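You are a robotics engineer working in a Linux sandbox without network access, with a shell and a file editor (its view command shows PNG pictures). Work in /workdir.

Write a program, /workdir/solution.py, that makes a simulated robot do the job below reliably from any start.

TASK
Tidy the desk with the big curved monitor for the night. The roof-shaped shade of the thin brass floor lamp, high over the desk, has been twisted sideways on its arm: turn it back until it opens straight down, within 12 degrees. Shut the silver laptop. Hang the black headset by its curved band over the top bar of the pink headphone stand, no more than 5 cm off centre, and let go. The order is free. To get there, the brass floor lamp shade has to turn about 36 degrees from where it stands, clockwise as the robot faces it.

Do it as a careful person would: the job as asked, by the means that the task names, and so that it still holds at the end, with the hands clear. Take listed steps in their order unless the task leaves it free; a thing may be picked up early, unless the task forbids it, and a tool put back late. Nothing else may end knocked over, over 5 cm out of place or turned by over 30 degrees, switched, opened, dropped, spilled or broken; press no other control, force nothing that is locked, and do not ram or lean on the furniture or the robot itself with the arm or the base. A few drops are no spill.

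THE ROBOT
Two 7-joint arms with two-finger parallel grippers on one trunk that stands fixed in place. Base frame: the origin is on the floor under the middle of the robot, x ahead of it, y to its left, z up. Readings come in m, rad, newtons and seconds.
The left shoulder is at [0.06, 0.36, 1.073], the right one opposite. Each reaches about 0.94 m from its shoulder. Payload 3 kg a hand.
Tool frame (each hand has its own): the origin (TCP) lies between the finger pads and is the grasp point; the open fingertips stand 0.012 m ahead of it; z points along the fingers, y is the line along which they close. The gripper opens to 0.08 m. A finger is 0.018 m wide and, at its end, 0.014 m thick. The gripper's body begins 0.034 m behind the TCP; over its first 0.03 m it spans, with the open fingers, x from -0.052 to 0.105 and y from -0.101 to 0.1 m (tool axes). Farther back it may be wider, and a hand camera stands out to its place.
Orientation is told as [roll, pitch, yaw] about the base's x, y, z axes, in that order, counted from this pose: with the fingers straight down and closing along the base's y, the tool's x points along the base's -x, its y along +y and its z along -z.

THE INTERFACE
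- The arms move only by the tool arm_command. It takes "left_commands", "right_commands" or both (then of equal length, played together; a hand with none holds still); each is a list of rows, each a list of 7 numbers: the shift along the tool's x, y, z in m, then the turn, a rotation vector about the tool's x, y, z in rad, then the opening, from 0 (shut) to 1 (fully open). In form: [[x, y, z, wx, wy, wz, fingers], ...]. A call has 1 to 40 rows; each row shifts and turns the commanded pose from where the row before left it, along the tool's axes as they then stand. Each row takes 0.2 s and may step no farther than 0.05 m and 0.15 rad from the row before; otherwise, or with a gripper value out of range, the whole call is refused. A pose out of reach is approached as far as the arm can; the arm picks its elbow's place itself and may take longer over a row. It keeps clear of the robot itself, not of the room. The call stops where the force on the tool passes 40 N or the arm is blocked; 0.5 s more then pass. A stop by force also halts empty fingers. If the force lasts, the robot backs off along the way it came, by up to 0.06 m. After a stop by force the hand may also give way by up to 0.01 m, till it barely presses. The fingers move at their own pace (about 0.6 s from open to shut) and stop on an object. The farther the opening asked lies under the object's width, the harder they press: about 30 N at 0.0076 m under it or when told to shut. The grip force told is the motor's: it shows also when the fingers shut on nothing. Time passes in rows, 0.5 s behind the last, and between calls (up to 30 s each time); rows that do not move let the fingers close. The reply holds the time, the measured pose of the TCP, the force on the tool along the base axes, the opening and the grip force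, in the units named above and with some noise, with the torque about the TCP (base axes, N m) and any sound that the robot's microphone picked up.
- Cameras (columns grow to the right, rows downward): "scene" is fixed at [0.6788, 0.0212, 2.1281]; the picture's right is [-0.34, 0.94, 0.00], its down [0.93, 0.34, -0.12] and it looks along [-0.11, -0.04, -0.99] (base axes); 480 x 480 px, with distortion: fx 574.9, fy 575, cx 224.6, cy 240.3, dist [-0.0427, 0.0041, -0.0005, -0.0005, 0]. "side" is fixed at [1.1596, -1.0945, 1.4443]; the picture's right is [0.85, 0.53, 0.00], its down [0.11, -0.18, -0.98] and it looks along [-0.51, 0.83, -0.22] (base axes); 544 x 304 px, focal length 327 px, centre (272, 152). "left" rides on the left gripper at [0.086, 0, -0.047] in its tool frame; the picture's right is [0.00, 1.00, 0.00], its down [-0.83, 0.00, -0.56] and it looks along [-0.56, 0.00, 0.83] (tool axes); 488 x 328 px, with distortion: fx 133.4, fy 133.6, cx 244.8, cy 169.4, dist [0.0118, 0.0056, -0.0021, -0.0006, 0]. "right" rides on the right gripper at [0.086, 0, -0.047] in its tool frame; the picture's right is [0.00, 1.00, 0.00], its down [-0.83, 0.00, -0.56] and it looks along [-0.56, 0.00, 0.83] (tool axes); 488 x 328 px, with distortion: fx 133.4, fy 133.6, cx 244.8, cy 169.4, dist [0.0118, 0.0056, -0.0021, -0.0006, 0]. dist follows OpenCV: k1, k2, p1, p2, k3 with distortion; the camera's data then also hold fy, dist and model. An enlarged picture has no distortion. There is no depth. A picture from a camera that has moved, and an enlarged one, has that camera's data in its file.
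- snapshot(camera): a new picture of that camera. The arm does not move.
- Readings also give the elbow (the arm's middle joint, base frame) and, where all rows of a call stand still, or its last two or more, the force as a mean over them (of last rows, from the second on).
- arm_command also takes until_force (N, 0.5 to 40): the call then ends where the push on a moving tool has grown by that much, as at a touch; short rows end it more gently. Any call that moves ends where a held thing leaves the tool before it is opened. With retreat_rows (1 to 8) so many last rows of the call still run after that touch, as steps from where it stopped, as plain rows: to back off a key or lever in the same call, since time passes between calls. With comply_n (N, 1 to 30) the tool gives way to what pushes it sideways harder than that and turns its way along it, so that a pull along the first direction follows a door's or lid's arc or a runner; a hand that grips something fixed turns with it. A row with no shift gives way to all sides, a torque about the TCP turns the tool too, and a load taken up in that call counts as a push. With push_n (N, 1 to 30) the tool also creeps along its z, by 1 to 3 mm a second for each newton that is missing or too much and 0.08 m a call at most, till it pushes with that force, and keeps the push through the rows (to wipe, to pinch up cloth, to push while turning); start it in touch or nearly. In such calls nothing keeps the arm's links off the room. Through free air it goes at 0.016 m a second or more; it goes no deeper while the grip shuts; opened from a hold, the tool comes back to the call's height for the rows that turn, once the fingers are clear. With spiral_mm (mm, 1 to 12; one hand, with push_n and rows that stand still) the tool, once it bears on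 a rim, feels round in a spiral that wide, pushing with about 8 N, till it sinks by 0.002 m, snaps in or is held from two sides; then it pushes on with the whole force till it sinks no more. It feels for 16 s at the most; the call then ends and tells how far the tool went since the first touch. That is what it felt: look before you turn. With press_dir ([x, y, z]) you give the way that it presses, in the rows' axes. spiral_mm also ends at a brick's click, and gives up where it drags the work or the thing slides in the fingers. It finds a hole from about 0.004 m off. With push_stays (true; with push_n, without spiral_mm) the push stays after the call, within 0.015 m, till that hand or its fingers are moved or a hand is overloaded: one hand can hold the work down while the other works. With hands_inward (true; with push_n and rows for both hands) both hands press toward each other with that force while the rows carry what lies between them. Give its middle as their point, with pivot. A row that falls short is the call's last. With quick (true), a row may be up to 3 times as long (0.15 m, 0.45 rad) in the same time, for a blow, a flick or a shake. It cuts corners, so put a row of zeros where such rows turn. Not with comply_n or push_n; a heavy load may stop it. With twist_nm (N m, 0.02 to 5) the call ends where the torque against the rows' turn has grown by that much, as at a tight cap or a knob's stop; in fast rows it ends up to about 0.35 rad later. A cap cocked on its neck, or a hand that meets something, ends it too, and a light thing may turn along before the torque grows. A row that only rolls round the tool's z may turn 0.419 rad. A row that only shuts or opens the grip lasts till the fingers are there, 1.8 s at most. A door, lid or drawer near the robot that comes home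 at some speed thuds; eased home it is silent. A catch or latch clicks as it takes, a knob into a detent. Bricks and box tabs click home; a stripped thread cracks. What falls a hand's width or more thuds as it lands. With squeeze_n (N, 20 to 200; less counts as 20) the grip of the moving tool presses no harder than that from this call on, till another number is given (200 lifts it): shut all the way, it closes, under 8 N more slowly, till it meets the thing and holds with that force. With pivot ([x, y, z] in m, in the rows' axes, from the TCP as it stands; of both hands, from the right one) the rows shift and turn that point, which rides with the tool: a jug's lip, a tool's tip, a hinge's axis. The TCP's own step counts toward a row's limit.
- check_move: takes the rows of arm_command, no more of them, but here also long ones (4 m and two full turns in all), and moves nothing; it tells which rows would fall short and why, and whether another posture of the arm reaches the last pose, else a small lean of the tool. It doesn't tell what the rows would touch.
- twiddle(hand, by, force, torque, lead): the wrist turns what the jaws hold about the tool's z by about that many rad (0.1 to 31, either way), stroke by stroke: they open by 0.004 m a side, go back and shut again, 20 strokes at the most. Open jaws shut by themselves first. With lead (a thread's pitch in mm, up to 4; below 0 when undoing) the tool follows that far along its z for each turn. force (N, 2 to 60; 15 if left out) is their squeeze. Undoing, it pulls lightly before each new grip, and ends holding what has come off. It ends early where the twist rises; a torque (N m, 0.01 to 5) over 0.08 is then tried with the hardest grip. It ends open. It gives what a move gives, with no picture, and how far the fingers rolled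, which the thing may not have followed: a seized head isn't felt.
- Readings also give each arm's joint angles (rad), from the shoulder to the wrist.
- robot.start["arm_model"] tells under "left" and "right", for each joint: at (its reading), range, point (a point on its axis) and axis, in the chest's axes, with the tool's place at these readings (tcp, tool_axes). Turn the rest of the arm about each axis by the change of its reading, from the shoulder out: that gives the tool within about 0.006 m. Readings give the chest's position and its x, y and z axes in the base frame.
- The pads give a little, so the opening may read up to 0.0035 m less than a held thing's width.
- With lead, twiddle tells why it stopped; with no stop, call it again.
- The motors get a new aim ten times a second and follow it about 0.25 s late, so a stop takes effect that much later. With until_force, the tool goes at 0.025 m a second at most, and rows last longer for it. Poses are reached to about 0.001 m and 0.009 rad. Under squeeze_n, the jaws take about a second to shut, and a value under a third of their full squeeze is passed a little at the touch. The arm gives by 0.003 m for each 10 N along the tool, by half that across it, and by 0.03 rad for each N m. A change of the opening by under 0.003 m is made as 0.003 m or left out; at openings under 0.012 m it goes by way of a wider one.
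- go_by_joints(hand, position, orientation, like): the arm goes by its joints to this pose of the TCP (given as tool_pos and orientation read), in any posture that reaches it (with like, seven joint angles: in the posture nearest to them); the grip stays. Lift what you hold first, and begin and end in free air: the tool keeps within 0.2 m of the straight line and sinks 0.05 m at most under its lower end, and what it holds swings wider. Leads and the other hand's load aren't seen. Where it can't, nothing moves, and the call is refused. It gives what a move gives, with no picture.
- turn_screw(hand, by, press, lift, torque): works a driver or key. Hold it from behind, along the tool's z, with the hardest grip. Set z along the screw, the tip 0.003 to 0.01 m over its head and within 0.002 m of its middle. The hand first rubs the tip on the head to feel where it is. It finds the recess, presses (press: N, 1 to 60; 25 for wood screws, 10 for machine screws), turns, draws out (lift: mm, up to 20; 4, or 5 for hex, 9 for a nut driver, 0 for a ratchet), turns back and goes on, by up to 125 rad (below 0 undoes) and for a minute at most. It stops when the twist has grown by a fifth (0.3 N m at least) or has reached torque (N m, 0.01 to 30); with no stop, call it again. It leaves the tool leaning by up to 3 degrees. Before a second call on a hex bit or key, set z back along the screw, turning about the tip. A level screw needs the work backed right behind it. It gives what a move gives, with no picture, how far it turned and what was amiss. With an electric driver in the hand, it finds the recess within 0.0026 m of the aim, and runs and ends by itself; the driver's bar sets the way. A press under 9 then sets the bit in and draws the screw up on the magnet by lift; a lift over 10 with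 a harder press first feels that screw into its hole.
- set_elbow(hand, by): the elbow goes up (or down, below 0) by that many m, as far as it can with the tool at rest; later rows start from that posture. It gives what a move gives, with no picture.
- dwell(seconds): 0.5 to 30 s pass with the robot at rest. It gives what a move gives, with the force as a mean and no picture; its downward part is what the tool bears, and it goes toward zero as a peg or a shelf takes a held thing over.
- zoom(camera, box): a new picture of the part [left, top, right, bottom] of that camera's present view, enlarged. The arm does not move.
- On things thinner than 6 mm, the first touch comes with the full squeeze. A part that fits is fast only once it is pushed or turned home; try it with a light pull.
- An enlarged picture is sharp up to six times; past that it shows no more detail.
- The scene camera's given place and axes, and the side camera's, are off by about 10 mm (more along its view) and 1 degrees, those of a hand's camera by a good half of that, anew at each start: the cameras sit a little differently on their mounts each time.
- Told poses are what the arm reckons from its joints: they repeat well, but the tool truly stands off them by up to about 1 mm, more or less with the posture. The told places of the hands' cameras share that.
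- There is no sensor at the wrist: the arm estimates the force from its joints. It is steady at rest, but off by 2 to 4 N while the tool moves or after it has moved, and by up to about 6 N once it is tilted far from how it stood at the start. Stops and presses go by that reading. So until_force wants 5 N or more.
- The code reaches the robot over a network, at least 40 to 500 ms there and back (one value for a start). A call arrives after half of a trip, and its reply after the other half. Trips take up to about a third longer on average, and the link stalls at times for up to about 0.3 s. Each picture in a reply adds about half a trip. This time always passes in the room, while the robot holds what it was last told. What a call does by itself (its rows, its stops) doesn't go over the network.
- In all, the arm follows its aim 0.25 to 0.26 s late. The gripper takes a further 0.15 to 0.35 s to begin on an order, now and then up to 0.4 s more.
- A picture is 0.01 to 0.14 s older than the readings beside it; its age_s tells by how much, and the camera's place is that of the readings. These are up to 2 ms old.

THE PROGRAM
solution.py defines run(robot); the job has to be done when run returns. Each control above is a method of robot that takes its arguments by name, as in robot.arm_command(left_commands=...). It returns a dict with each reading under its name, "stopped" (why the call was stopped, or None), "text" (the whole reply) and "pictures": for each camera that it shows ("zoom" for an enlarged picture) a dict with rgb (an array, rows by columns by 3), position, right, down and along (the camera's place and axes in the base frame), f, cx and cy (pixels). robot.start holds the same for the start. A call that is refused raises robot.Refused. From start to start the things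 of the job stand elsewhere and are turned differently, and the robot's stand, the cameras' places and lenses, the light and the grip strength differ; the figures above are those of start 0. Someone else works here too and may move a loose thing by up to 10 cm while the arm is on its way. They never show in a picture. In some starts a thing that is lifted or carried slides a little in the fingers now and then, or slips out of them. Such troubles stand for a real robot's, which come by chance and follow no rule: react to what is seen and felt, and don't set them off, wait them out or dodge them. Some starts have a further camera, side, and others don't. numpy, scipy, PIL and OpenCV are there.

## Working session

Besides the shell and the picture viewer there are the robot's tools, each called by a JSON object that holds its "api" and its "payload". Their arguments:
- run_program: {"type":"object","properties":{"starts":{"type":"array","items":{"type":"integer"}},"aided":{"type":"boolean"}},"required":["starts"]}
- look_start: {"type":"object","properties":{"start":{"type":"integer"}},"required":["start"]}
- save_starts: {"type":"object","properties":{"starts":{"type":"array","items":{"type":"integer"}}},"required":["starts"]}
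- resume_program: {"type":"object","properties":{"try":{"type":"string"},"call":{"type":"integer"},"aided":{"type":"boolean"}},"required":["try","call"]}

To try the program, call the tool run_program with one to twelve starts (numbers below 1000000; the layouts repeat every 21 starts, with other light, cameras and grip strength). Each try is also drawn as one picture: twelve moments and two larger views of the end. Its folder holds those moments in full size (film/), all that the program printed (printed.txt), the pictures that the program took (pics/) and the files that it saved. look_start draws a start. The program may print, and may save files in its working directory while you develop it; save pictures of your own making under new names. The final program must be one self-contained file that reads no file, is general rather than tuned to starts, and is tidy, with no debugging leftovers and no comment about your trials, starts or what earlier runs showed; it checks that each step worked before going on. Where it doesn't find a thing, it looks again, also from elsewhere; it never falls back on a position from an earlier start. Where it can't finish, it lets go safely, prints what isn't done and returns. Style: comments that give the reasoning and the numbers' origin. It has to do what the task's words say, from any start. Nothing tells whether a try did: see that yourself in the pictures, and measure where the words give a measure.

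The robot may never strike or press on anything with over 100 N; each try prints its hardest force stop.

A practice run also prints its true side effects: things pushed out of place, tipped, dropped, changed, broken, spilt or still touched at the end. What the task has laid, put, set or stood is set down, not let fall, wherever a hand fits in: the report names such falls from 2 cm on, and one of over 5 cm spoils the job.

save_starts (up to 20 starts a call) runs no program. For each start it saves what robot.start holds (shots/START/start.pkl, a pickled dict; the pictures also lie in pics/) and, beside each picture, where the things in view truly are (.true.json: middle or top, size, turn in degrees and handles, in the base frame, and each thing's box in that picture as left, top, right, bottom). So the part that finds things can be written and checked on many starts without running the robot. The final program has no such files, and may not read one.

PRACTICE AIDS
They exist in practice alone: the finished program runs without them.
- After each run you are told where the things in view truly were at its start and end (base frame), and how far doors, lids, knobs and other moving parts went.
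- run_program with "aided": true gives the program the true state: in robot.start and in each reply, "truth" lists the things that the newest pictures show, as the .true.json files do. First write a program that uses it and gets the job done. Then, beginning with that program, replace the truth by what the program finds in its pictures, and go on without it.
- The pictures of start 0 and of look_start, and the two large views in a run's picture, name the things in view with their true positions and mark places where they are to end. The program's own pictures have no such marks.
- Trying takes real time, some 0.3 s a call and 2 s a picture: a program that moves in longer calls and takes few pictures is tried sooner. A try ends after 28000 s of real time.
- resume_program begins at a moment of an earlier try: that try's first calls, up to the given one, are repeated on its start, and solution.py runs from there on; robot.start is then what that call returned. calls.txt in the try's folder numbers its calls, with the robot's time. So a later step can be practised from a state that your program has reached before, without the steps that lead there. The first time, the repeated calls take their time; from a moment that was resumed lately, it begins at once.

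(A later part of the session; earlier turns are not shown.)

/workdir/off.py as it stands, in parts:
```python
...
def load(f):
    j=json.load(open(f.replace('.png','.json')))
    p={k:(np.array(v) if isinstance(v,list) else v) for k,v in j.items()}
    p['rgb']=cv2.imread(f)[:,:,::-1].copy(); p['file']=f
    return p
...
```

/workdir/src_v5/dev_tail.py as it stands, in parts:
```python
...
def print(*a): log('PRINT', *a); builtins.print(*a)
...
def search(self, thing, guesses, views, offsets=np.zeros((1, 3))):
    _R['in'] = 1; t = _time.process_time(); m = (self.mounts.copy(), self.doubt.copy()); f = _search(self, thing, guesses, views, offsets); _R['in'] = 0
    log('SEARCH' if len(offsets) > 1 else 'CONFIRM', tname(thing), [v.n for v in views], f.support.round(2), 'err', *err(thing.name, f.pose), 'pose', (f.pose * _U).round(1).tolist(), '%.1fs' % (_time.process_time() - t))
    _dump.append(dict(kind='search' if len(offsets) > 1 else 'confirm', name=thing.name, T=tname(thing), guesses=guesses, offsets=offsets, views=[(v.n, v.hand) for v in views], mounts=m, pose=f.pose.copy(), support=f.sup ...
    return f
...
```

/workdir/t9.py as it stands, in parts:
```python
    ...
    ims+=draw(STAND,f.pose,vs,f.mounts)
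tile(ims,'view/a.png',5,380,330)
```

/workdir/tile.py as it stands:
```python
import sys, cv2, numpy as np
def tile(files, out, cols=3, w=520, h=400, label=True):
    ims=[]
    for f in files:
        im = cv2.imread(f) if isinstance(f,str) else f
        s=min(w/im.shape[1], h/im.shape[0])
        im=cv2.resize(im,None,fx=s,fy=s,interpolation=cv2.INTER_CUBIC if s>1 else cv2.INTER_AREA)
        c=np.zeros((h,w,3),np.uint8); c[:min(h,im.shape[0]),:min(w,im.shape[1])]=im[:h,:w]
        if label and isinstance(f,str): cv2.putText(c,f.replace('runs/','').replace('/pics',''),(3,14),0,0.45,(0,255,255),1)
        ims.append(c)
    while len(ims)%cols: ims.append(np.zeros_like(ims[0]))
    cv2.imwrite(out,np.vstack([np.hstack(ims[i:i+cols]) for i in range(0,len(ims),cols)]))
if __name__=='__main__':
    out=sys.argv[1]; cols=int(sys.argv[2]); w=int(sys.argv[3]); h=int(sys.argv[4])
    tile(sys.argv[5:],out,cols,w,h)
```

View /workdir/runs/033_start1018/film.png

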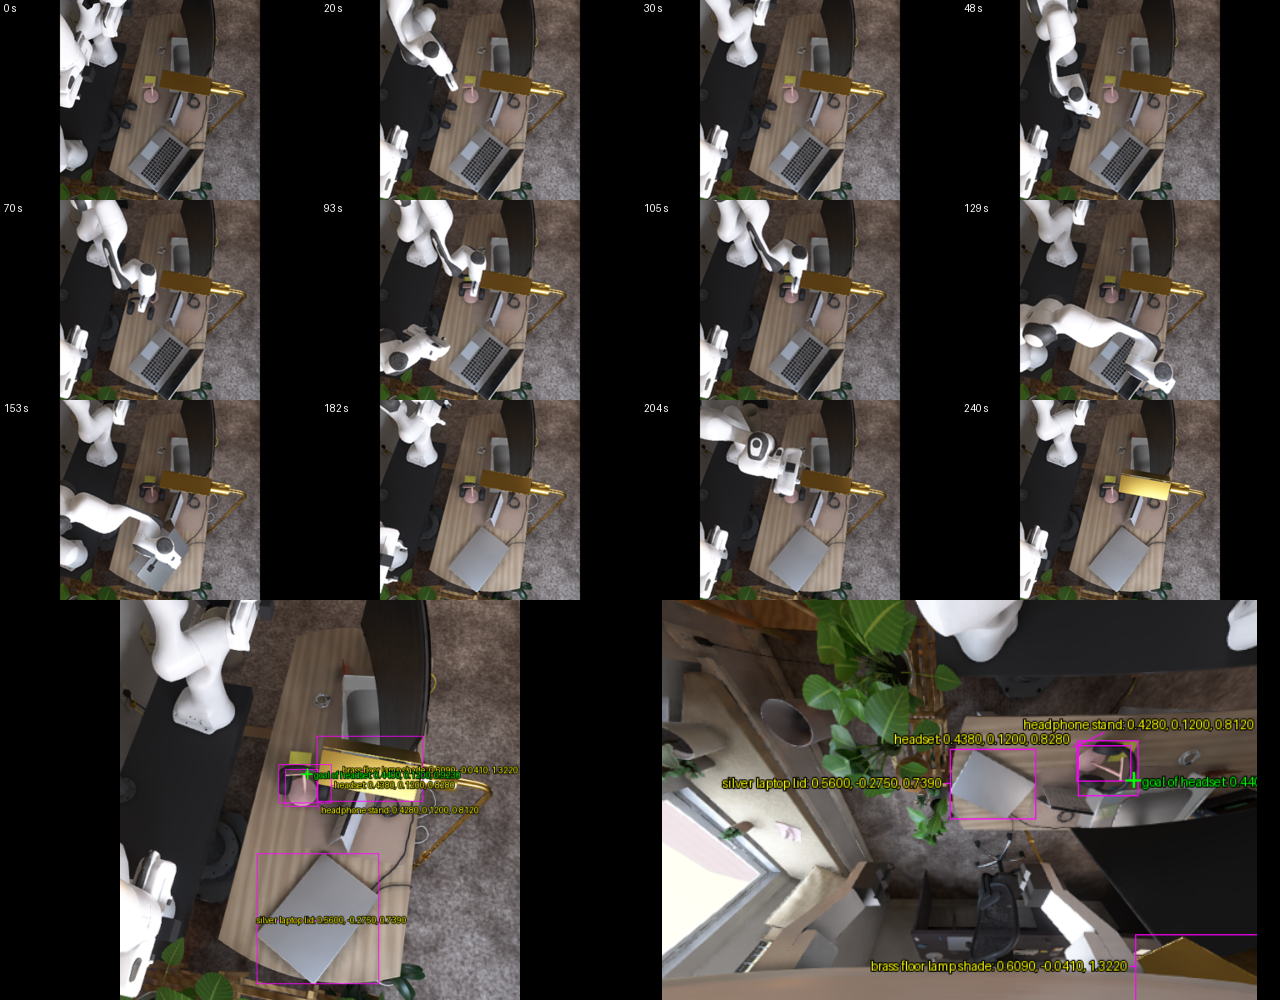

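```bash
cd /workdir && cat > t13.py <<'EOF'
import cv2,glob,numpy as np
from tile import tile
fs=sorted(glob.glob('runs/033_start1018/film/*.png'))
ims=[cv2.imread(f) for f in fs]; print(ims[0].shape)
out=[]
for f,im in zip(fs,ims):
    h,w=im.shape[:2]
    c=im[int(.25*h):int(.62*h), int(.3*w):int(.9*w)].copy()
    cv2.putText(c,f.split('/')[-1],(2,12),0,0.4,(0,255,255),1)
    out.append(c)
    hsv=cv2.cvtColor(im,cv2.COLOR_BGR2HSV)
    x=int(.66*w)
    col=np.where((hsv[:,x,1]>150)&(hsv[:,x,0]>12)&(hsv[:,x,0]<30))[0]
    print(f,col.min() if len(col) else None,col.max() if len(col) else None)
tile(out[2:10],'view/a.png',4,430,270)
EOF
python3 t13.py
```

```text
(400, 640, 3)
runs/033_start1018/film/00_0s.png 158 260
runs/033_start1018/film/01_20s.png 162 260
runs/033_start1018/film/02_30s.png 162 260
runs/033_start1018/film/03_48s.png 162 260
runs/033_start1018/film/04_70s.png 162 260
runs/033_start1018/film/05_93s.png 162 260
runs/033_start1018/film/06_105s.png 162 260
runs/033_start1018/film/07_129s.png 159 260
runs/033_start1018/film/08_153s.png 162 260
runs/033_start1018/film/09_182s.png 158 260
runs/033_start1018/film/10_204s.png 158 260
runs/033_start1018/film/11_240s.png 163 259
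```

View /workdir/view/a.png

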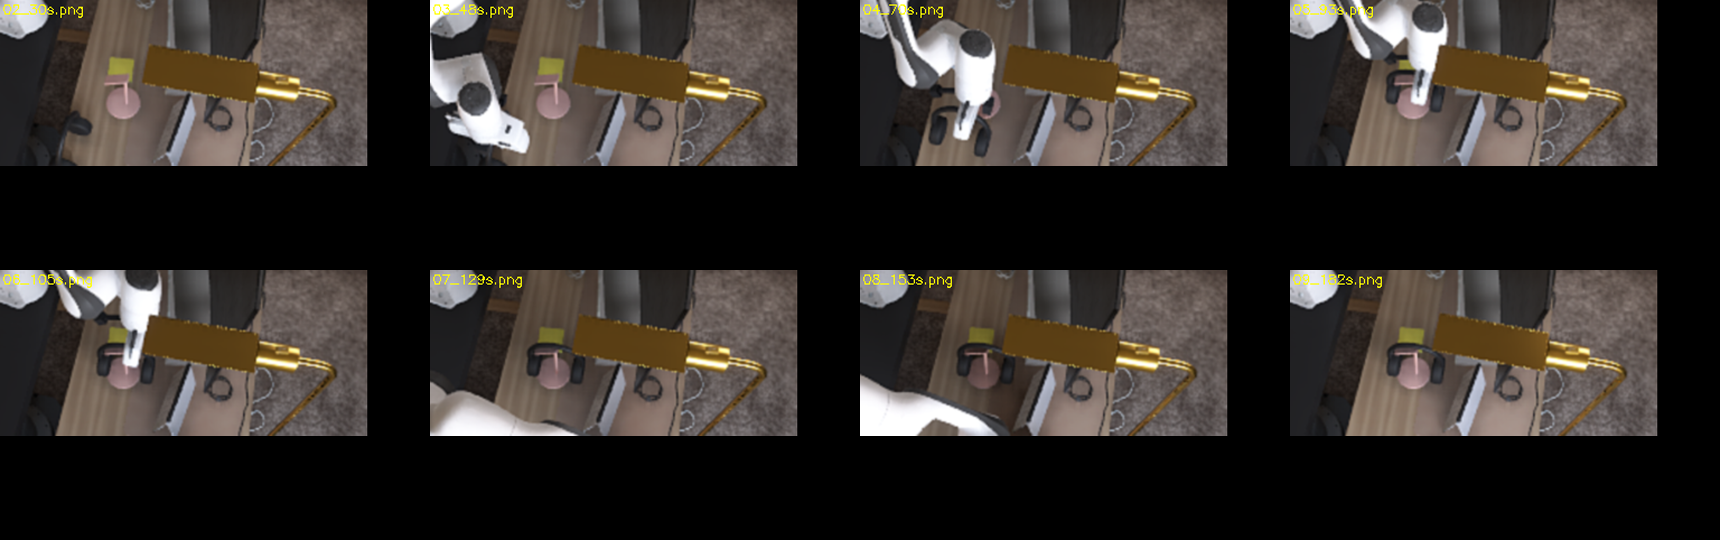

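```bash
cd /workdir && cat > solution.py <<'EOF'
import numpy as np
def run(robot):
    r = robot.dwell(seconds=0.5)
    for k in ('right_tool_pos','right_orientation','right_joint angles','right_elbow','left_tool_pos','left_elbow'): print(k, r[k])
EOF
```

```text
(no output)
```

{"api": "resume_program", "payload": {"try": "033_start1018", "call": 86}}

```text
start 1018: the program ran to its end; ended at 174 s after 1 calls; force stops 0; side effects: none; picture: runs/034_start1018/film.png
truly, at the start (base frame, m): brass floor lamp shade middle [0.611, -0.033, 1.32], turned to -36.0 degrees (shut -40.0, open 40.0); silver laptop lid middle [0.685, -0.342, 0.844], turned to 104.1 degrees (shut 0.0, open 130.0); headset middle [0.312, -0.056, 0.813], turned -5.0 degrees; headphone stand middle [0.428, 0.12, 0.812], turned -90.0 degrees; brass floor lamp switch middle [0.741, -0.04, 1.337], turned to -12.0 degrees (shut -12.0, open 12.0)
truly, at the end (base frame, m): brass floor lamp shade middle [0.611, -0.033, 1.32], turned to -36.0 degrees (shut -40.0, open 40.0); silver laptop lid middle [0.56, -0.275, 0.739], turned to -0.0 degrees (shut 0.0, open 130.0); headset middle [0.438, 0.12, 0.828], turned 90.0 degrees; headphone stand middle [0.428, 0.12, 0.812], turned -90.0 degrees
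truly, parts that move: brass floor lamp shade turns from -40 (shut) to 40 (open) degrees: -36 at the start, -36 to -36 on the way, -36 at the end; silver laptop lid turns from 0 (shut) to 130 (open) degrees: 104.1 at the start, -0 to 104.2 on the way, -0 at the end; brass floor lamp switch turns from -12 (shut) to 12 (open) degrees: -12 at the start, -12 to -12 on the way, -12 at the end; silver laptop power button slides from 0 (shut) to 2 (open) mm: -0 at the start, -0 to -0 on the way, -0 at the end; mist diffuser lid turns from 0 (shut) to 100 (open) degrees: -0 at the start, -0 to -0 on the way, -0 at the end
right_tool_pos [0.3016, -0.4205, 1.3507]
right_orientation [0.0, 0.004, 0.002]
right_joint angles [2.161, 0.897, -2.833, 2.021, 0.26, 1.984, -0.679]
right_elbow [-0.029, -0.182, 1.331]
left_tool_pos [0.2986, 0.2206, 1.3501]
left_elbow [-0.083, 0.418, 1.361]
```

```bash
cd /workdir && cat > solution.py <<'EOF'
import numpy as np
def run(robot):
    r = robot.start
    for k in ('right_tool_pos','right_orientation','right_joint angles','right_elbow','left_tool_pos','left_elbow'): print(k, r[k])
    print(r['text'][:1500])
    r = robot.dwell(seconds=0.5)
EOF
```

```text
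(no output)
```

{"api": "resume_program", "payload": {"try": "033_start1018", "call": 87}}

```text
start 1018: the program ran to its end; ended at 179 s after 1 calls; force stops 0; side effects: none; picture: runs/035_start1018/film.png
truly, at the start (base frame, m): brass floor lamp shade middle [0.611, -0.033, 1.32], turned to -36.0 degrees (shut -40.0, open 40.0); silver laptop lid middle [0.685, -0.342, 0.844], turned to 104.1 degrees (shut 0.0, open 130.0); headset middle [0.312, -0.056, 0.813], turned -5.0 degrees; headphone stand middle [0.428, 0.12, 0.812], turned -90.0 degrees; brass floor lamp switch middle [0.741, -0.04, 1.337], turned to -12.0 degrees (shut -12.0, open 12.0)
truly, at the end (base frame, m): brass floor lamp shade middle [0.611, -0.033, 1.319], turned to -40.0 degrees (shut -40.0, open 40.0); silver laptop lid middle [0.56, -0.275, 0.739], turned to -0.0 degrees (shut 0.0, open 130.0); headset middle [0.438, 0.12, 0.828], turned 90.0 degrees; headphone stand middle [0.428, 0.12, 0.812], turned -90.0 degrees
truly, parts that move: brass floor lamp shade turns from -40 (shut) to 40 (open) degrees: -36 at the start, -40 to -36 on the way, -40 at the end; silver laptop lid turns from 0 (shut) to 130 (open) degrees: 104.1 at the start, -0 to 104.1 on the way, -0 at the end; brass floor lamp switch turns from -12 (shut) to 12 (open) degrees: -12 at the start, -12 to -12 on the way, -12 at the end
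right_tool_pos [0.2999, -0.4197, 1.3502]
right_orientation [-0.003, -0.002, 0.002]
right_joint angles [0.431, -0.892, -0.284, 2.03, -0.243, 1.972, 0.15]
right_elbow [-0.1089, -0.463, 1.3329]
left_tool_pos [0.2986, 0.2207, 1.35]
left_elbow [-0.083, 0.418, 1.361]
time: 178.1
left_tool_pos: [0.2986, 0.2207, 1.35]
left_orientation: [-0.009, -0.001, 0.002]
left_contact_force: [-0.6, 0.5, -0.1]
left_moment: [0.09, 0.03, -0.1]
left_finger_gap: 0.0798
left_grasp_force: 0.1
left_joint angles: [0.417, -0.747, 0.052, 2.007, 0.045, 1.876, 0.471]
left_elbow: [-0.083, 0.418, 1.361]
right_tool_pos: [0.2999, -0.4197, 1.3502]
right_orientation: [-0.003, -0.002, 0.002]
right_contact_force: [-0.6, -2.5, 1.4]
right_moment: [0.3, 0.02, -0.05]
right_finger_gap: 0.0801
right_grasp_force: 0.1
right_joint angles: [0.431, -0.892, -0.284, 2.03, -0.243, 1.972, 0.15]
right_elbow: [-0.1089, -0.463, 1.3329]
chest position: [-0.0001, 0.0003, 1.0731]
chest axes: [[1.0, -0.0001, 0.0], [0.0001, 1.0, -0.0001], [0.0, 0.0001, 1.0]]
```

```bash
cd /workdir && cat > t14.py <<'EOF'
import pickle,glob,re,numpy as np
from scipy.spatial.transform import Rotation as R
np.set_printoptions(precision=3,suppress=True,linewidth=200)
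s=pickle.load(open(sorted(glob.glob('shots/*/start.pkl'))[0],'rb'))
M=s['arm_model']
def fk(hand,q):
    m=M[hand]; J=m['joints'] if 'joints' in m else None
    T=np.eye(4); pts=[]
    for j,a in zip(J,q):
        p=np.array(j['point']); r=R.from_rotvec(np.array(j['axis'])*(a-j['at'])).as_matrix()
        pts.append((T@[*p,1])[:3])
        S=np.eye(4); S[:3,:3]=r; S[:3,3]=p-r@p; T=T@S
    tcp=(T@[*m['tcp'],1])[:3]
    return np.array(pts+[tcp])+[0,0,1.073], T[:3,:3]@np.array(m['tool_axes']).T
if __name__=='__main__':
    print(M['right'])
    a=np.array([2.161, 0.897, -2.833, 2.021, 0.26, 1.984, -0.679]); b=np.array([0.431, -0.892, -0.284, 2.03, -0.243, 1.972, 0.15])
    for t in np.linspace(0,1,9):
        P,A=fk('right',a+(b-a)*t); print(round(t,2),P[3],P[5],P[-1],A[:,2])
EOF
python3 t14.py; grep -h "position" runs/0[23]*/log.txt | cut -c1-60 | awk '{print $2}' | sort | uniq -c
```

```text
{'at': [0.5243, -0.37751, 0.10751, 1.32209, 0.04869, 2.19475, 0.6531], 'range': [[-2.86234, 2.86234], [-1.72788, 1.72788], [-2.86234, 2.86234], [0.10472, 3.03687], [-2.86234, 2.86234], [-0.57596, 3.12414], [-3.64774, 2.07694]], 'point': [[0.06, -0.36, 0.0], [0.06, -0.36, 0.0], [-0.0408, -0.4183, 0.2938], [0.0208, -0.3725, 0.324], [0.2277, -0.2092, 0.6151], [0.2277, -0.2092, 0.6151], [0.2976, -0.1557, 0.5081]], 'axis': [[0.0, 0.0, 1.0], [-0.5006, 0.8657, 0.0], [-0.319, -0.1845, 0.9296], [-0.5841, 0.8107, -0.0396], [0.6449, 0.4931, 0.584], [-0.6074, 0.7944, 0.0], [-0.0003, -0.0002, -1.0]], 'slides': [False, False, False, False, False, False, False], 'tcp': [0.2976, -0.1558, 0.4081], 'tool_axes': [[-1.0, 0.0003, 0.0003], [0.0003, 1.0, -0.0002], [-0.0003, -0.0002, -1.0]]}
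     90 L
      6 RTraceback (most recent call last):
  File "/workdir/t14.py", line 19, in <module>
    P,A=fk('right',a+(b-a)*t); print(round(t,2),P[3],P[5],P[-1],A[:,2])
        ~~^^^^^^^^^^^^^^^^^^^
  File "/workdir/t14.py", line 9, in fk
    for j,a in zip(J,q):
               ~~~^^^^^
TypeError: 'NoneType' object is not iterable
```

```bash
cd /workdir && cat > t14.py <<'EOF'
import pickle,glob,re,numpy as np
from scipy.spatial.transform import Rotation as R
np.set_printoptions(precision=3,suppress=True,linewidth=200)
s=pickle.load(open(sorted(glob.glob('shots/*/start.pkl'))[0],'rb'))
M=s['arm_model']
def fk(hand,q):
    m=M[hand]
    T=np.eye(4); pts=[]
    for p,ax,at,a in zip(m['point'],m['axis'],m['at'],q):
        p=np.array(p); r=R.from_rotvec(np.array(ax)*(a-at)).as_matrix()
        pts.append((T@[*p,1])[:3])
        S=np.eye(4); S[:3,:3]=r; S[:3,3]=p-r@p; T=T@S
    tcp=(T@[*m['tcp'],1])[:3]
    return np.array(pts+[tcp])+[0,0,1.073], T[:3,:3]@np.array(m['tool_axes']).T
if __name__=='__main__':
    a=np.array([2.161, 0.897, -2.833, 2.021, 0.26, 1.984, -0.679]); b=np.array([0.431, -0.892, -0.284, 2.03, -0.243, 1.972, 0.15])
    for t in np.linspace(0,1,9):
        P,A=fk('right',a+(b-a)*t); print(round(t,2),P[3],P[5],P[-1],A[:,2])
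EOF
python3 t14.py; for f in runs/0[23]*/log.txt; do grep -B1 "position" $f | grep -v "^--" | sed -E 's/.*#([0-9]+) ([LR]) ([0-9]+) .* t ([0-9.]+) .* q (\[[^]]*\]).*/\1 \2 \3 \4 \5/' | paste - - | sed "s|^|$(basename $(dirname $f)) |"; done | awk 'NR%3==0' | cut -c1-150 | head -40; grep -c go_by runs/033*/calls.txt
```

```text
0.0 [-0.029 -0.182  1.332] [ 0.234 -0.366  1.558] [ 0.301 -0.421  1.351] [-0.003  0.    -1.   ]
0.12 [ 0.052 -0.207  1.362] [ 0.37  -0.404  1.481] [ 0.365 -0.451  1.261] [-0.335  0.043 -0.941]
0.25 [ 0.111 -0.257  1.379] [ 0.455 -0.447  1.391] [ 0.395 -0.469  1.176] [-0.567  0.121 -0.815]
0.38 [ 0.141 -0.318  1.387] [ 0.496 -0.472  1.321] [ 0.406 -0.468  1.115] [-0.694  0.179 -0.697]
0.5 [ 0.14  -0.381  1.389] [ 0.508 -0.48   1.294] [ 0.412 -0.453  1.093] [-0.732  0.203 -0.651]
0.62 [ 0.108 -0.435  1.387] [ 0.493 -0.48   1.322] [ 0.414 -0.436  1.116] [-0.686  0.204 -0.699]
0.75 [ 0.051 -0.472  1.38 ] [ 0.443 -0.48   1.393] [ 0.404 -0.429  1.177] [-0.546  0.188 -0.817]
0.88 [-0.025 -0.483  1.363] [ 0.349 -0.471  1.482] [ 0.368 -0.428  1.262] [-0.306  0.133 -0.943]
1.0 [-0.109 -0.463  1.333] [ 0.212 -0.433  1.557] [ 0.3  -0.42  1.35] [ 0.001 -0.003 -1.   ]
025_start45 54 L 9 104.2 [0.1, -0.8, 0.2, 2.0, 0.2, 1.9, 0.3]	55 L 0 106.1 [0.7, -0.7, -0.1, 2.0, -0.1, 1.9, 0.6]
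025_start53 71 L 9 144.4 [-0.0, -0.8, 0.3, 2.0, 0.2, 1.9, 0.2]	72 L 0 146.2 [0.6, -0.7, -0.0, 2.0, -0.0, 1.9, 0.6]
025_start53 236 L 9 655.1 [-0.1, -0.8, 0.3, 2.0, 0.2, 1.9, 0.2]	237 L 0 657.1 [0.6, -0.7, -0.0, 2.0, -0.0, 1.9, 0.6]
025_start53 338 L 11 982.7 [-0.1, -0.8, 0.3, 2.0, 0.2, 1.9, 0.2]	339 L 0 984.8 [0.6, -0.7, -0.0, 2.0, -0.0, 1.9, 0.6]
025_start53 442 L 11 1296.7 [-0.1, -0.8, 0.3, 2.0, 0.2, 1.9, 0.2]	443 L 0 1298.8 [0.6, -0.7, -0.0, 2.0, -0.0, 1.9, 0.6]
025_start54 86 R 12 228.0 [-0.4, -0.8, 0.1, 2.0, 0.1, 1.9, -0.3]	87 R 0 230.0 [0.2, -0.9, -0.2, 2.0, -0.2, 1.9, 0.0]
025_start55 86 R 12 208.7 [-0.4, -0.8, 0.1, 2.0, 0.1, 1.9, -0.3]	87 R 0 210.8 [0.4, -0.9, -0.3, 2.0, -0.2, 2.0, 0.1]
026_start44 63 L 12 152.9 [-0.3, -0.9, 0.4, 2.0, 0.3, 2.0, 0.0]	64 L 0 155.5 [0.7, -0.7, -0.1, 2.0, -0.1, 1.9, 0.6]
026_start47 48 L 9 85.7 [-0.2, -0.8, 0.3, 2.0, 0.3, 1.9, 0.2]	49 L 0 88.1 [0.5, -0.7, -0.0, 2.0, 0.0, 1.9, 0.5]
026_start49 95 L 9 172.5 [-1.9, 0.8, 2.8, 2.0, -0.3, 1.9, 0.9]	96 L 0 178.5 [0.7, -0.7, -0.1, 2.0, -0.1, 1.9, 0.6]
026_start54 45 L 9 71.0 [-0.0, -0.8, 0.3, 2.0, 0.2, 1.9, 0.2]	46 L 0 72.9 [0.6, -0.7, -0.0, 2.0, -0.0, 1.9, 0.6]
027_start39 66 L 12 159.6 [-0.3, -0.9, 0.4, 2.0, 0.3, 2.0, 0.1]	67 L 0 161.9 [0.6, -0.7, -0.0, 2.0, -0.0, 1.9, 0.6]
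027_start50 39 L 15 60.0 [0.2, -0.8, 0.2, 2.0, 0.1, 1.9, 0.3]	40 L 0 61.7 [0.8, -0.7, -0.1, 2.0, -0.1, 1.9, 0.6]
027_start50 104 L 9 242.3 [0.2, -0.8, 0.2, 2.0, 0.1, 1.9, 0.4]	105 L 0 244.0 [0.7, -0.7, -0.1, 2.0, -0.1, 1.9, 0.6]
027_start56 48 L 10 68.6 [-0.2, -0.8, 0.3, 2.0, 0.3, 1.9, 0.2]	49 L 0 70.5 [0.5, -0.7, 0.0, 2.0, 0.0, 1.9, 0.5]
027_start57 48 L 9 86.1 [-0.4, -0.9, 0.4, 2.0, 0.3, 2.0, 0.0]	49 L 0 88.5 [0.4, -0.7, 0.0, 2.0, 0.0, 1.9, 0.5]
027_start58 107 L 11 308.8 [-0.1, -0.8, 0.3, 2.0, 0.2, 1.9, 0.2]	108 L 0 311.1 [0.5, -0.7, 0.0, 2.0, -0.0, 1.9, 0.5]
027_start59 127 L 9 266.4 [-0.1, -0.8, 0.3, 2.0, 0.2, 1.9, 0.2]	128 L 0 268.3 [0.6, -0.7, -0.0, 2.0, -0.0, 1.9, 0.6]
028_start63 46 L 10 82.8 [-0.2, -0.8, 0.3, 2.0, 0.3, 1.9, 0.1]	47 L 0 85.0 [0.5, -0.7, 0.0, 2.0, 0.0, 1.9, 0.5]
028_start63 168 R 16 468.9 [0.4, -0.9, -0.3, 2.0, -0.2, 2.0, 0.2]	169 L 0 471.4 [0.5, -0.7, 0.0, 2.0, 0.0, 1.9, 0.5]
028_start63 327 L 18 854.6 [-1.3, 1.0, 2.6, 1.9, -0.5, 2.1, 1.3]	328 L 0 860.7 [0.5, -0.7, 0.0, 2.0, 0.0, 1.9, 0.5]
028_start63 520 L 18 1321.1 [-1.3, 1.0, 2.6, 2.0, -0.5, 2.1, 1.3]	521 L 0 1326.7 [0.5, -0.7, 0.0, 2.0, 0.0, 1.9, 0.5]
029_start107 48 L 9 77.5 [-0.2, -0.8, 0.3, 2.0, 0.3, 1.9, 0.2]	49 L 0 79.6 [0.5, -0.7, 0.0, 2.0, 0.0, 1.9, 0.5]
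029_start109 89 L 9 164.1 [-0.0, -0.8, 0.3, 2.0, 0.2, 1.9, 0.2]	90 L 0 166.2 [0.7, -0.7, -0.1, 2.0, -0.1, 1.9, 0.6]
029_start112     SHORT 0.0031 0.016	114 L 0 202.9 [0.6, -0.7, -0.1, 2.0, -0.0, 1.9, 0.6]
029_start116 111 L 9 191.8 [-0.2, -0.8, 0.3, 2.0, 0.3, 1.9, 0.1]	112 L 0 193.8 [0.5, -0.7, 0.0, 2.0, 0.0, 1.9, 0.5]
030_start129 121 R 14 226.1 [1.4, -1.2, -0.4, 2.0, -0.6, 2.3, 0.9]	122 R 0 228.7 [0.4, -0.9, -0.3, 2.0, -0.2, 2.0, 0.1]
032_start168 162 L 9 300.4 [-0.1, -0.8, 0.3, 2.0, 0.2, 1.9, 0.2]	163 L 0 302.4 [0.6, -0.7, -0.0, 2.0, -0.0, 1.9, 0.5]
032_start181 88 R 12 224.9 [-0.6, -0.8, 0.2, 2.0, 0.1, 1.9, -0.5]	89 R 0 227.1 [0.1, -0.8, -0.1, 2.0, -0.1, 1.9, -0.1]
032_start184 48 L 9 75.9 [-0.1, -0.8, 0.3, 2.0, 0.2, 1.9, 0.2]	49 L 0 77.9 [0.6, -0.7, -0.0, 2.0, -0.0, 1.9, 0.6]
032_start185 49 L 9 75.5 [0.0, -0.8, 0.3, 2.0, 0.2, 1.9, 0.3]	50 L 0 77.3 [0.6, -0.7, -0.0, 2.0, -0.0, 1.9, 0.6]
032_start188 160 L 9 334.0 [0.0, -0.8, 0.2, 2.0, 0.2, 1.9, 0.3]	161 L 0 335.7 [0.6, -0.7, -0.1, 2.0, -0.0, 1.9, 0.6]
runs/033_start1008/calls.txt:0
runs/033_start1009/calls.txt:0
runs/033_start1010/calls.txt:0
runs/033_start1011/calls.txt:0
runs/033_start1012/calls.txt:1
runs/033_start1013/calls.txt:6
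runs/033_start1014/calls.txt:0
runs/033_start1015/calls.txt:2
runs/033_start1016/calls.txt:1
runs/033_start1017/calls.txt:1
runs/033_start1018/calls.txt:2
runs/033_start1019/calls.txt:0
```

```bash
cd /workdir && python3 - <<'EOF'
import glob,re,collections
C=collections.Counter(); ex=collections.defaultdict(list)
for f in sorted(glob.glob('runs/0[23]*/log.txt')):
    if int(f[5:8])<23: continue
    L=[l for l in open(f) if l.startswith('  #')]
    for i,l in enumerate(L):
        if "'until_force': 6" in l:
            nxt=L[i+1:i+3]
            gaps=[float(re.search(r'gap ([-\d.]+)',x).group(1)) for x in [l]+nxt]
            z=eval(re.search(r't [\d.]+ (\[[^\]]*\])',l).group(1))[2]
            kind='hook' if len(gaps)>2 and gaps[2]>0.045 and z>0.9 else 'set'
            t='stopped in' in l or 'force' in l.split(' E ')[1]
            C[kind,t,gaps[0]>0.012]+=1
            if not t and gaps[0]>0.012: ex[kind].append(f[5:-8]+' '+re.sub(r' q \[.*','',l.strip())[:150])
print(C)
for k in ex: print(k); print('\n'.join(ex[k][:14]))
EOF
echo; grep -h -A2 -B2 "'until_force': 18" runs/015_start39/log.txt runs/015_start43/log.txt runs/028_start61/log.txt | sed -E 's/ q \[[^]]*\] E \[[^]]*\]//' | cut -c1-260; grep -h "'until_force': 18" runs/0[123]*/log.txt | sed -E 's/.*F (\[[^]]*\]) gap ([-0-9.]+) q.*E \[[^]]*\] (.*)/\2 \3/' | cut -c1-70 | sed -E 's/row [0-9]+/row/; s/[0-9.]+ N.*//' | sort | uniq -c | sort -rn | head
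```

```text
Counter({('hook', True, True): 53, ('set', True, True): 50, ('set', False, True): 5})
set
025_start49 #66 L 11 {'until_force': 6} t 133.0 [0.3872, -0.2279, 0.886] [0.0, 0.0, -1.0] F [-0.2, 0.7, -0.1] gap 0.0158
027_start50 #124 L 13 {'until_force': 6} t 305.8 [0.4308, -0.1661, 0.882] [0.0, 0.0, 0.0] F [0.0, -0.1, 2.4] gap 0.0161
028_start60 #93 L 7 {'until_force': 6} t 245.2 [0.4315, -0.0705, 0.8921] [0.0, 1.0, -1.0] F [-1.3, 1.0, 0.6] gap 0.016
029_start114 #69 L 10 {'until_force': 6} t 127.4 [0.4786, -0.1043, 0.8891] [0.0, -0.0, -29.0] F [0.3, -1.5, 1.9] gap 0.016
032_start168 #67 L 11 {'until_force': 6} t 132.5 [0.4643, -0.0677, 0.886] [0.0, 0.0, -10.0] F [1.7, -1.3, 1.6] gap 0.0161

  #82 R 17 {} t 117.0 [0.5412, -0.1864, 0.7701] [0.0, -0.0, 62.0] F [-5.4, 2.3, 8.2] gap 0.0  
    SHORT 0.0042 0.006
  #83 R 29 {'until_force': 18} t 121.2 [0.5423, -0.1866, 0.7549] [0.0, -0.0, 62.0] F [-0.5, 0.3, -0.5] gap 0.0101 stopped in row 18 (right hand): the force on the tool passed its limit at 40 N (the readin 
  #84 R 3 {} t 122.6 [0.5426, -0.1875, 0.8745] [0.0, -0.0, 62.0] F [0.1, 1.8, -2.8] gap 0.0  
  #85 R 6 {} t 125.1 [0.5207, -0.3014, 1.0678] [-0.0, -6.0, 40.0] F [-1.0, 1.1, -2.4] gap 0.0801  
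--
  #81 R 7 {} t 125.3 [0.6164, -0.2298, 0.9208] [0.0, -0.0, 62.0] F [-0.1, -0.3, -0.1] gap 0.0  
  #82 R 17 {} t 129.4 [0.5389, -0.1866, 0.7683] [0.0, 0.0, 62.0] F [-2.0, 1.3, 4.4] gap 0.0  
  #83 R 27 {'until_force': 18} t 133.5 [0.5385, -0.1867, 0.7537] [-0.0, 0.0, 62.0] F [-0.8, 0.3, -0.5] gap 0.01 stopped in row 17 (right hand): the force on the tool passed its limit at 40 N (the readin 
  #84 R 3 {} t 134.8 [0.5388, -0.187, 0.8733] [-0.0, -0.0, 62.0] F [-0.6, 0.3, -0.6] gap 0.0  
  #85 R 6 {} t 136.8 [0.5175, -0.2996, 1.0672] [0.0, -6.0, 40.0] F [0.2, 0.4, -1.9] gap 0.08  
--
  #79 R 7 {} t 141.6 [0.6155, -0.2307, 0.9211] [-0.0, 0.0, 62.0] F [0.0, 0.2, 0.2] gap 0.0  
  #80 R 17 {} t 145.6 [0.5388, -0.1873, 0.7685] [0.0, -0.0, 62.0] F [0.6, 0.1, 4.9] gap 0.0  
  #81 R 27 {'until_force': 18} t 150.7 [0.5387, -0.1879, 0.7536] [0.0, 0.0, 62.0] F [0.0, 0.0, 1.2] gap 0.0 stopped in row 22 (right hand): the force on the tool changed by as much as was asked; the 
  #82 R 3 {} t 152.1 [0.5388, -0.1878, 0.873] [0.0, 0.0, 62.0] F [1.0, -0.8, -0.3] gap 0.0  
  #83 R 6 {} t 153.9 [0.517, -0.3012, 1.0679] [0.0, -6.0, 40.0] F [1.2, 0.7, -0.5] gap 0.0799  
     36 0.0 stopped in row (right hand): the force on the tool changed by a
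      1 0.0101 stopped in row (right hand): the force on the tool passed it
      1 0.01 stopped in row (right hand): the force on the tool passed its 
```

```bash
cd /workdir && cat runs/033_start1015/printed.txt; awk '{printf "%s:%s(%.1f) ", $1,substr($4,1,3),$2-p; p=$2}' runs/033_start1015/calls.txt | fold -w 220; echo; grep -h "'until_force': 18" runs/015_start39/log.txt | wc -c
```

```text
Done.
1:arm(2.5) 2:arm(1.8) 3:arm(1.8) 4:arm(1.8) 5:zoo(0.0) 6:zoo(0.1) 7:arm(2.0) 8:arm(1.7) 9:zoo(1.8) 10:zoo(0.1) 11:arm(3.8) 12:zoo(0.0) 13:arm(1.6) 14:zoo(0.1) 15:arm(2.4) 16:zoo(0.0) 17:arm(3.9) 18:zoo(0.1) 19:zoo(0.1) 2
0:arm(5.2) 21:zoo(0.1) 22:arm(2.4) 23:zoo(0.1) 24:arm(2.5) 25:zoo(0.0) 26:arm(1.3) 27:zoo(0.1) 28:arm(2.2) 29:arm(2.4) 30:arm(1.1) 31:zoo(0.1) 32:arm(2.5) 33:zoo(0.0) 34:arm(1.7) 35:arm(6.7) 36:arm(2.7) 37:zoo(0.1) 38:zo
o(0.1) 39:zoo(0.6) 40:zoo(0.1) 41:arm(5.1) 42:zoo(0.1) 43:zoo(0.1) 44:zoo(0.6) 45:zoo(0.1) 46:arm(4.5) 47:zoo(0.1) 48:zoo(0.1) 49:arm(1.5) 50:arm(2.2) 51:arm(1.5) 52:arm(1.2) 53:arm(1.5) 54:arm(2.5) 55:arm(2.2) 56:zoo(0.
0) 57:arm(2.4) 58:zoo(0.1) 59:arm(2.5) 60:zoo(0.1) 61:zoo(0.0) 62:arm(7.5) 63:zoo(0.0) 64:arm(1.4) 65:zoo(0.1) 66:arm(1.6) 67:zoo(0.1) 68:arm(2.5) 69:zoo(0.1) 70:arm(2.6) 71:arm(1.1) 72:arm(1.2) 73:arm(8.6) 74:arm(2.9) 7
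5:arm(2.0) 76:arm(1.2) 77:arm(2.1) 78:arm(4.0) 79:arm(4.0) 80:arm(1.1) 81:arm(1.8) 82:zoo(0.0) 83:arm(2.2) 84:zoo(0.1) 85:arm(2.5) 86:go_(1.9) 87:arm(1.8) 88:arm(1.7) 89:zoo(0.1) 90:zoo(0.1) 91:arm(1.8) 92:arm(1.9) 93:ar
m(4.1) 94:zoo(0.1) 95:arm(2.0) 96:zoo(0.1) 97:arm(1.8) 98:zoo(0.1) 99:arm(1.3) 100:zoo(0.1) 101:arm(4.8) 102:arm(1.1) 103:arm(3.0) 104:arm(1.8) 105:arm(1.7) 106:arm(2.0) 107:zoo(0.1) 108:arm(1.8) 109:zoo(0.1) 110:arm(2.7
) 111:zoo(0.1) 112:arm(3.2) 113:arm(2.3) 114:zoo(0.1) 115:arm(3.4) 116:zoo(0.0) 117:arm(2.7) 118:zoo(0.1) 119:arm(2.4) 120:zoo(0.0) 121:arm(2.6) 122:go_(1.8) 
268
```

```bash
cd /workdir && cat > solution.py <<'EOF'
import numpy as np
def run(robot):
    r = robot.start
    print(r['right_tool_pos'], r['right_contact_force'], r['right_finger_gap'], r['right_grasp_force'])
    def mv(dz, n, op=0.0, **kw):
        return robot.arm_command(right_commands=[[0,0,dz,0,0,0,op]]*n, **kw)
    r = mv(0.001, 27, until_force=18)
    print(r['right_tool_pos'], r['right_contact_force'], r['right_finger_gap'], r['right_grasp_force'], r['stopped'])
    for k in range(25):
        mv(-0.004-0.0001*k, 1)
        r = mv(0.001, 16, until_force=18)
        print(k, r['right_tool_pos'][2], r['right_finger_gap'], r['right_grasp_force'], (r['stopped'] or '')[:14], (r['stopped'] or '')[50:130] if '40 N' in (r['stopped'] or '') else '')
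EOF
```

```text
(no output)
```

{"api": "resume_program", "payload": {"try": "033_start1015", "call": 78}}

```text
start 1015: the program ran to its end; ended at 225 s after 51 calls; force stops 0; side effects: silver laptop lid is still touched; picture: runs/036_start1015/film.png
truly, at the start (base frame, m): brass floor lamp shade middle [0.61, -0.083, 1.32], turned to -36.0 degrees (shut -40.0, open 40.0); silver laptop lid middle [0.685, -0.392, 0.844], turned to 104.1 degrees (shut 0.0, open 130.0); headset middle [0.355, -0.051, 0.813], turned 84.0 degrees; headphone stand middle [0.428, 0.07, 0.812], turned -90.0 degrees; brass floor lamp switch middle [0.741, -0.09, 1.337], turned to -12.0 degrees (shut -12.0, open 12.0)
truly, at the end (base frame, m): brass floor lamp shade middle [0.61, -0.083, 1.32], turned to -36.0 degrees (shut -40.0, open 40.0); silver laptop lid middle [0.56, -0.325, 0.739], turned to -0.0 degrees (shut 0.0, open 130.0); headset middle [0.438, 0.069, 0.828], turned 90.0 degrees; headphone stand middle [0.428, 0.07, 0.812], turned -90.0 degrees; silver laptop middle [0.56, -0.325, 0.726], turned -118.0 degrees; desk calendar middle [0.6, -0.01, 0.79], turned -100.0 degrees; mist diffuser lid middle [0.5, -0.675, 0.767], turned to -0.0 degrees (shut 0.0, open 100.0); mist diffuser middle [0.5, -0.675, 0.702], turned 120.0 degrees; coiled charging lead middle [0.725, 0.075, 0.728], turned -92.0 degrees
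truly, parts that move: brass floor lamp shade turns from -40 (shut) to 40 (open) degrees: -36 at the start, -36 to -36 on the way, -36 at the end; silver laptop lid turns from 0 (shut) to 130 (open) degrees: 104.1 at the start, -0 to 104.2 on the way, -0 at the end; brass floor lamp switch turns from -12 (shut) to 12 (open) degrees: -12 at the start, -12 to -12 on the way, -12 at the end; silver laptop power button slides from 0 (shut) to 2 (open) mm: -0 at the start, -0 to -0 on the way, -0 at the end; mist diffuser lid turns from 0 (shut) to 100 (open) degrees: -0 at the start, -0 to -0 on the way, -0 at the end
[0.4912, -0.2881, 0.7687] [-5.0, 1.7, 7.6] 0.0 29.6
[0.4919, -0.2891, 0.7537] [-0.4, -0.2, 0.2] 0.0 29.1 stopped in row 22 (right hand): the force on the tool changed by as much as was asked; the commanded pose now lies on the row's line, as far along as the tool got
0 0.7538 0.0 30.3 stopped in row 
1 0.7539 0.0 29.8 stopped in row 
2 0.7538 0.0 29.5 stopped in row 
3 0.7538 0.0 29.9 stopped in row 
4 0.7537 0.0 29.1 stopped in row 
5 0.7538 0.0 29.7 stopped in row 
6 0.7537 0.0 29.6 stopped in row 
7 0.7539 0.0 29.6 stopped in row 
8 0.7537 0.0 29.3 stopped in row 
9 0.7537 0.0 29.6 stopped in row 
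10 0.7538 0.0 29.2 stopped in row 
11 0.7537 0.0 28.9 stopped in row 
12 0.754 0.0 29.7 stopped in row 
13 0.7536 0.0 29.5 stopped in row 
14 0.7534 0.0 29.5 stopped in row 
15 0.7537 0.0 29.2 stopped in row 
16 0.7538 0.0 29.1 stopped in row 
17 0.7536 0.0 29.2 stopped in row 
18 0.7538 0.0 29.9 stopped in row 
19 0.7537 0.0 29.2 stopped in row 
20 0.7537 0.0 29.5 stopped in row 
21 0.7537 0.0 29.3 stopped in row 
22 0.7536 0.0 29.2 stopped in row 
23 0.7537 0.0 29.4 stopped in row 
24 0.7536 0.0 29.0 stopped in row
```

```bash
cd /workdir && cat > solution.py <<'EOF'
def run(robot):
    r = robot.start
    print(r['stopped']); print([l for l in r['text'].split('\n') if not l.startswith(('left','chest'))])
EOF
```

```text
(no output)
```

{"api": "resume_program", "payload": {"try": "033_start1015", "call": 79}}

```text
start 1015: the program ran to its end; ended at 129 s after 0 calls; force stops 1, the hardest at 55 N; side effects: none; picture: runs/037_start1015/film.png
truly, at the start (base frame, m): brass floor lamp shade middle [0.61, -0.083, 1.32], turned to -36.0 degrees (shut -40.0, open 40.0); silver laptop lid middle [0.685, -0.392, 0.844], turned to 104.1 degrees (shut 0.0, open 130.0); headset middle [0.355, -0.051, 0.813], turned 84.0 degrees; headphone stand middle [0.428, 0.07, 0.812], turned -90.0 degrees; brass floor lamp switch middle [0.741, -0.09, 1.337], turned to -12.0 degrees (shut -12.0, open 12.0)
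truly, at the end (base frame, m): brass floor lamp shade middle [0.61, -0.083, 1.32], turned to -36.0 degrees (shut -40.0, open 40.0); silver laptop lid middle [0.56, -0.325, 0.739], turned to -0.0 degrees (shut 0.0, open 130.0); headset middle [0.438, 0.069, 0.828], turned 90.0 degrees; headphone stand middle [0.428, 0.07, 0.812], turned -90.0 degrees; silver laptop middle [0.56, -0.325, 0.726], turned -118.0 degrees; desk calendar middle [0.6, -0.01, 0.79], turned -100.0 degrees; mist diffuser lid middle [0.5, -0.675, 0.767], turned to -0.0 degrees (shut 0.0, open 100.0); mist diffuser middle [0.5, -0.675, 0.702], turned 120.0 degrees; coiled charging lead middle [0.725, 0.075, 0.728], turned -92.0 degrees
truly, parts that move: brass floor lamp shade turns from -40 (shut) to 40 (open) degrees: -36 at the start, -36 to -36 on the way, -36 at the end; silver laptop lid turns from 0 (shut) to 130 (open) degrees: 104.1 at the start, -0 to 104.1 on the way, -0 at the end; brass floor lamp switch turns from -12 (shut) to 12 (open) degrees: -12 at the start, -12 to -12 on the way, -12 at the end; mist diffuser lid turns from 0 (shut) to 100 (open) degrees: -0 at the start, -0 to -0 on the way, -0 at the end
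stopped in row 18 (right hand): the force on the tool passed its limit at 55 N (the readings are from after the stop); the commanded pose is now the measured one
['time: 129.0', 'right_tool_pos: [0.4912, -0.2875, 0.7537]', 'right_orientation: [-0.003, 0.0, 1.082]', 'right_contact_force: [0.0, 1.3, 1.0]', 'right_moment: [0.04, -0.08, 0.11]', 'right_finger_gap: 0.0', 'right_grasp_force: 0.1', 'right_joint angles: [2.337, -0.66, -2.365, 2.443, -1.196, 0.482, -0.077]', 'right_elbow: [0.2682, -0.493, 1.2869]', "right joints allow a turn about the tool's z of: [2.443, -3.665]", 'stops so far: 1, the hardest at 55 N', 'stopped in row 18 (right hand): the force on the tool passed its limit at 55 N (the readings are from after the stop); the commanded pose is now the measured one']
```

```bash
cd /workdir && cat > solution.py <<'EOF'
import numpy as np
def run(robot):
    def mv(dz, n, op=0.0, **kw):
        return robot.arm_command(right_commands=[[0,0,dz,0,0,0,op]]*n, **kw)
    robot.snapshot(camera='right')
    for k in range(22):
        r = mv(0.001, 1)
        lid = [t['now'] for t in r.get('truth', []) if t['name']=='silver laptop lid']
        print(k, r['right_tool_pos'], r['right_contact_force'], lid, r['stopped'], [l for l in r['text'].split('\n') if 'sound' in l.lower() or 'heard' in l.lower()])
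    mv(-0.02, 2)
EOF
```

```text
(no output)
```

{"api": "resume_program", "payload": {"try": "033_start1015", "call": 78, "aided": true}}

```text
start 1015: the program ran to its end; ended at 143 s after 24 calls; force stops 0; side effects: none; picture: runs/038_start1015/film.png
truly, at the start (base frame, m): brass floor lamp shade middle [0.61, -0.083, 1.32], turned to -36.0 degrees (shut -40.0, open 40.0); silver laptop lid middle [0.685, -0.392, 0.844], turned to 104.1 degrees (shut 0.0, open 130.0); headset middle [0.355, -0.051, 0.813], turned 84.0 degrees; headphone stand middle [0.428, 0.07, 0.812], turned -90.0 degrees; brass floor lamp switch middle [0.741, -0.09, 1.337], turned to -12.0 degrees (shut -12.0, open 12.0)
truly, at the end (base frame, m): brass floor lamp shade middle [0.61, -0.083, 1.32], turned to -36.0 degrees (shut -40.0, open 40.0); silver laptop lid middle [0.56, -0.325, 0.739], turned to -0.0 degrees (shut 0.0, open 130.0); headset middle [0.438, 0.069, 0.828], turned 90.0 degrees; headphone stand middle [0.428, 0.07, 0.812], turned -90.0 degrees; silver laptop middle [0.56, -0.325, 0.726], turned -118.0 degrees; desk calendar middle [0.6, -0.01, 0.79], turned -100.0 degrees; mist diffuser lid middle [0.5, -0.675, 0.767], turned to -0.0 degrees (shut 0.0, open 100.0); mist diffuser middle [0.5, -0.675, 0.702], turned 120.0 degrees; coiled charging lead middle [0.725, 0.075, 0.728], turned -92.0 degrees
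truly, parts that move: brass floor lamp shade turns from -40 (shut) to 40 (open) degrees: -36 at the start, -36 to -36 on the way, -36 at the end; silver laptop lid turns from 0 (shut) to 130 (open) degrees: 104.1 at the start, -0 to 104.1 on the way, -0 at the end; brass floor lamp switch turns from -12 (shut) to 12 (open) degrees: -12 at the start, -12 to -12 on the way, -12 at the end; mist diffuser lid turns from 0 (shut) to 100 (open) degrees: -0 at the start, -0 to -0 on the way, -0 at the end
0 [0.4915, -0.2881, 0.768] [-4.7, -0.2, 7.0] [4.2] None []
1 [0.4911, -0.2881, 0.7669] [-3.9, 1.2, 7.2] [3.9] None []
2 [0.4912, -0.2881, 0.7662] [-3.6, 0.7, 6.7] [3.6] None []
3 [0.4911, -0.288, 0.7651] [-2.7, 0.6, 8.0] [3.3] None []
4 [0.491, -0.288, 0.7644] [-3.3, 0.8, 8.3] [3.1] None []
5 [0.4907, -0.288, 0.763] [-4.4, 0.6, 8.2] [2.8] None []
6 [0.4908, -0.2879, 0.762] [-4.5, 2.3, 8.2] [2.4] None []
7 [0.4909, -0.288, 0.7611] [-4.8, 1.8, 8.4] [2.2] None []
8 [0.4908, -0.2881, 0.7603] [-4.2, 1.7, 8.5] [1.9] None []
9 [0.4913, -0.2881, 0.7589] [-5.4, 2.2, 7.4] [1.5] None []
10 [0.4914, -0.2879, 0.7579] [-4.7, 2.4, 8.3] [1.3] None []
11 [0.4914, -0.288, 0.757] [-4.6, 1.7, 8.4] [1.0] None []
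12 [0.4913, -0.2879, 0.7563] [-4.0, 1.4, 9.0] [0.8] None []
13 [0.4912, -0.2881, 0.7551] [-3.9, 1.8, 7.9] [0.4] None []
14 [0.4913, -0.2882, 0.7542] [-3.1, 1.6, 9.1] [0.1] None []
15 [0.4913, -0.2882, 0.7538] [-3.5, 1.1, 10.5] [-0.0] None []
16 [0.4913, -0.2882, 0.7538] [-4.4, 0.5, 14.1] [-0.0] None []
17 [0.4913, -0.2882, 0.7538] [-4.9, 0.3, 17.2] [-0.0] None []
18 [0.4913, -0.2882, 0.7538] [-5.6, -0.4, 20.1] [-0.0] None []
19 [0.4913, -0.2882, 0.7538] [-6.3, -0.5, 23.1] [-0.0] None []
20 [0.4913, -0.2882, 0.7538] [-7.0, -0.8, 26.3] [-0.0] None []
21 [0.4913, -0.2882, 0.7538] [-7.7, -1.4, 29.7] [-0.0] None []
```

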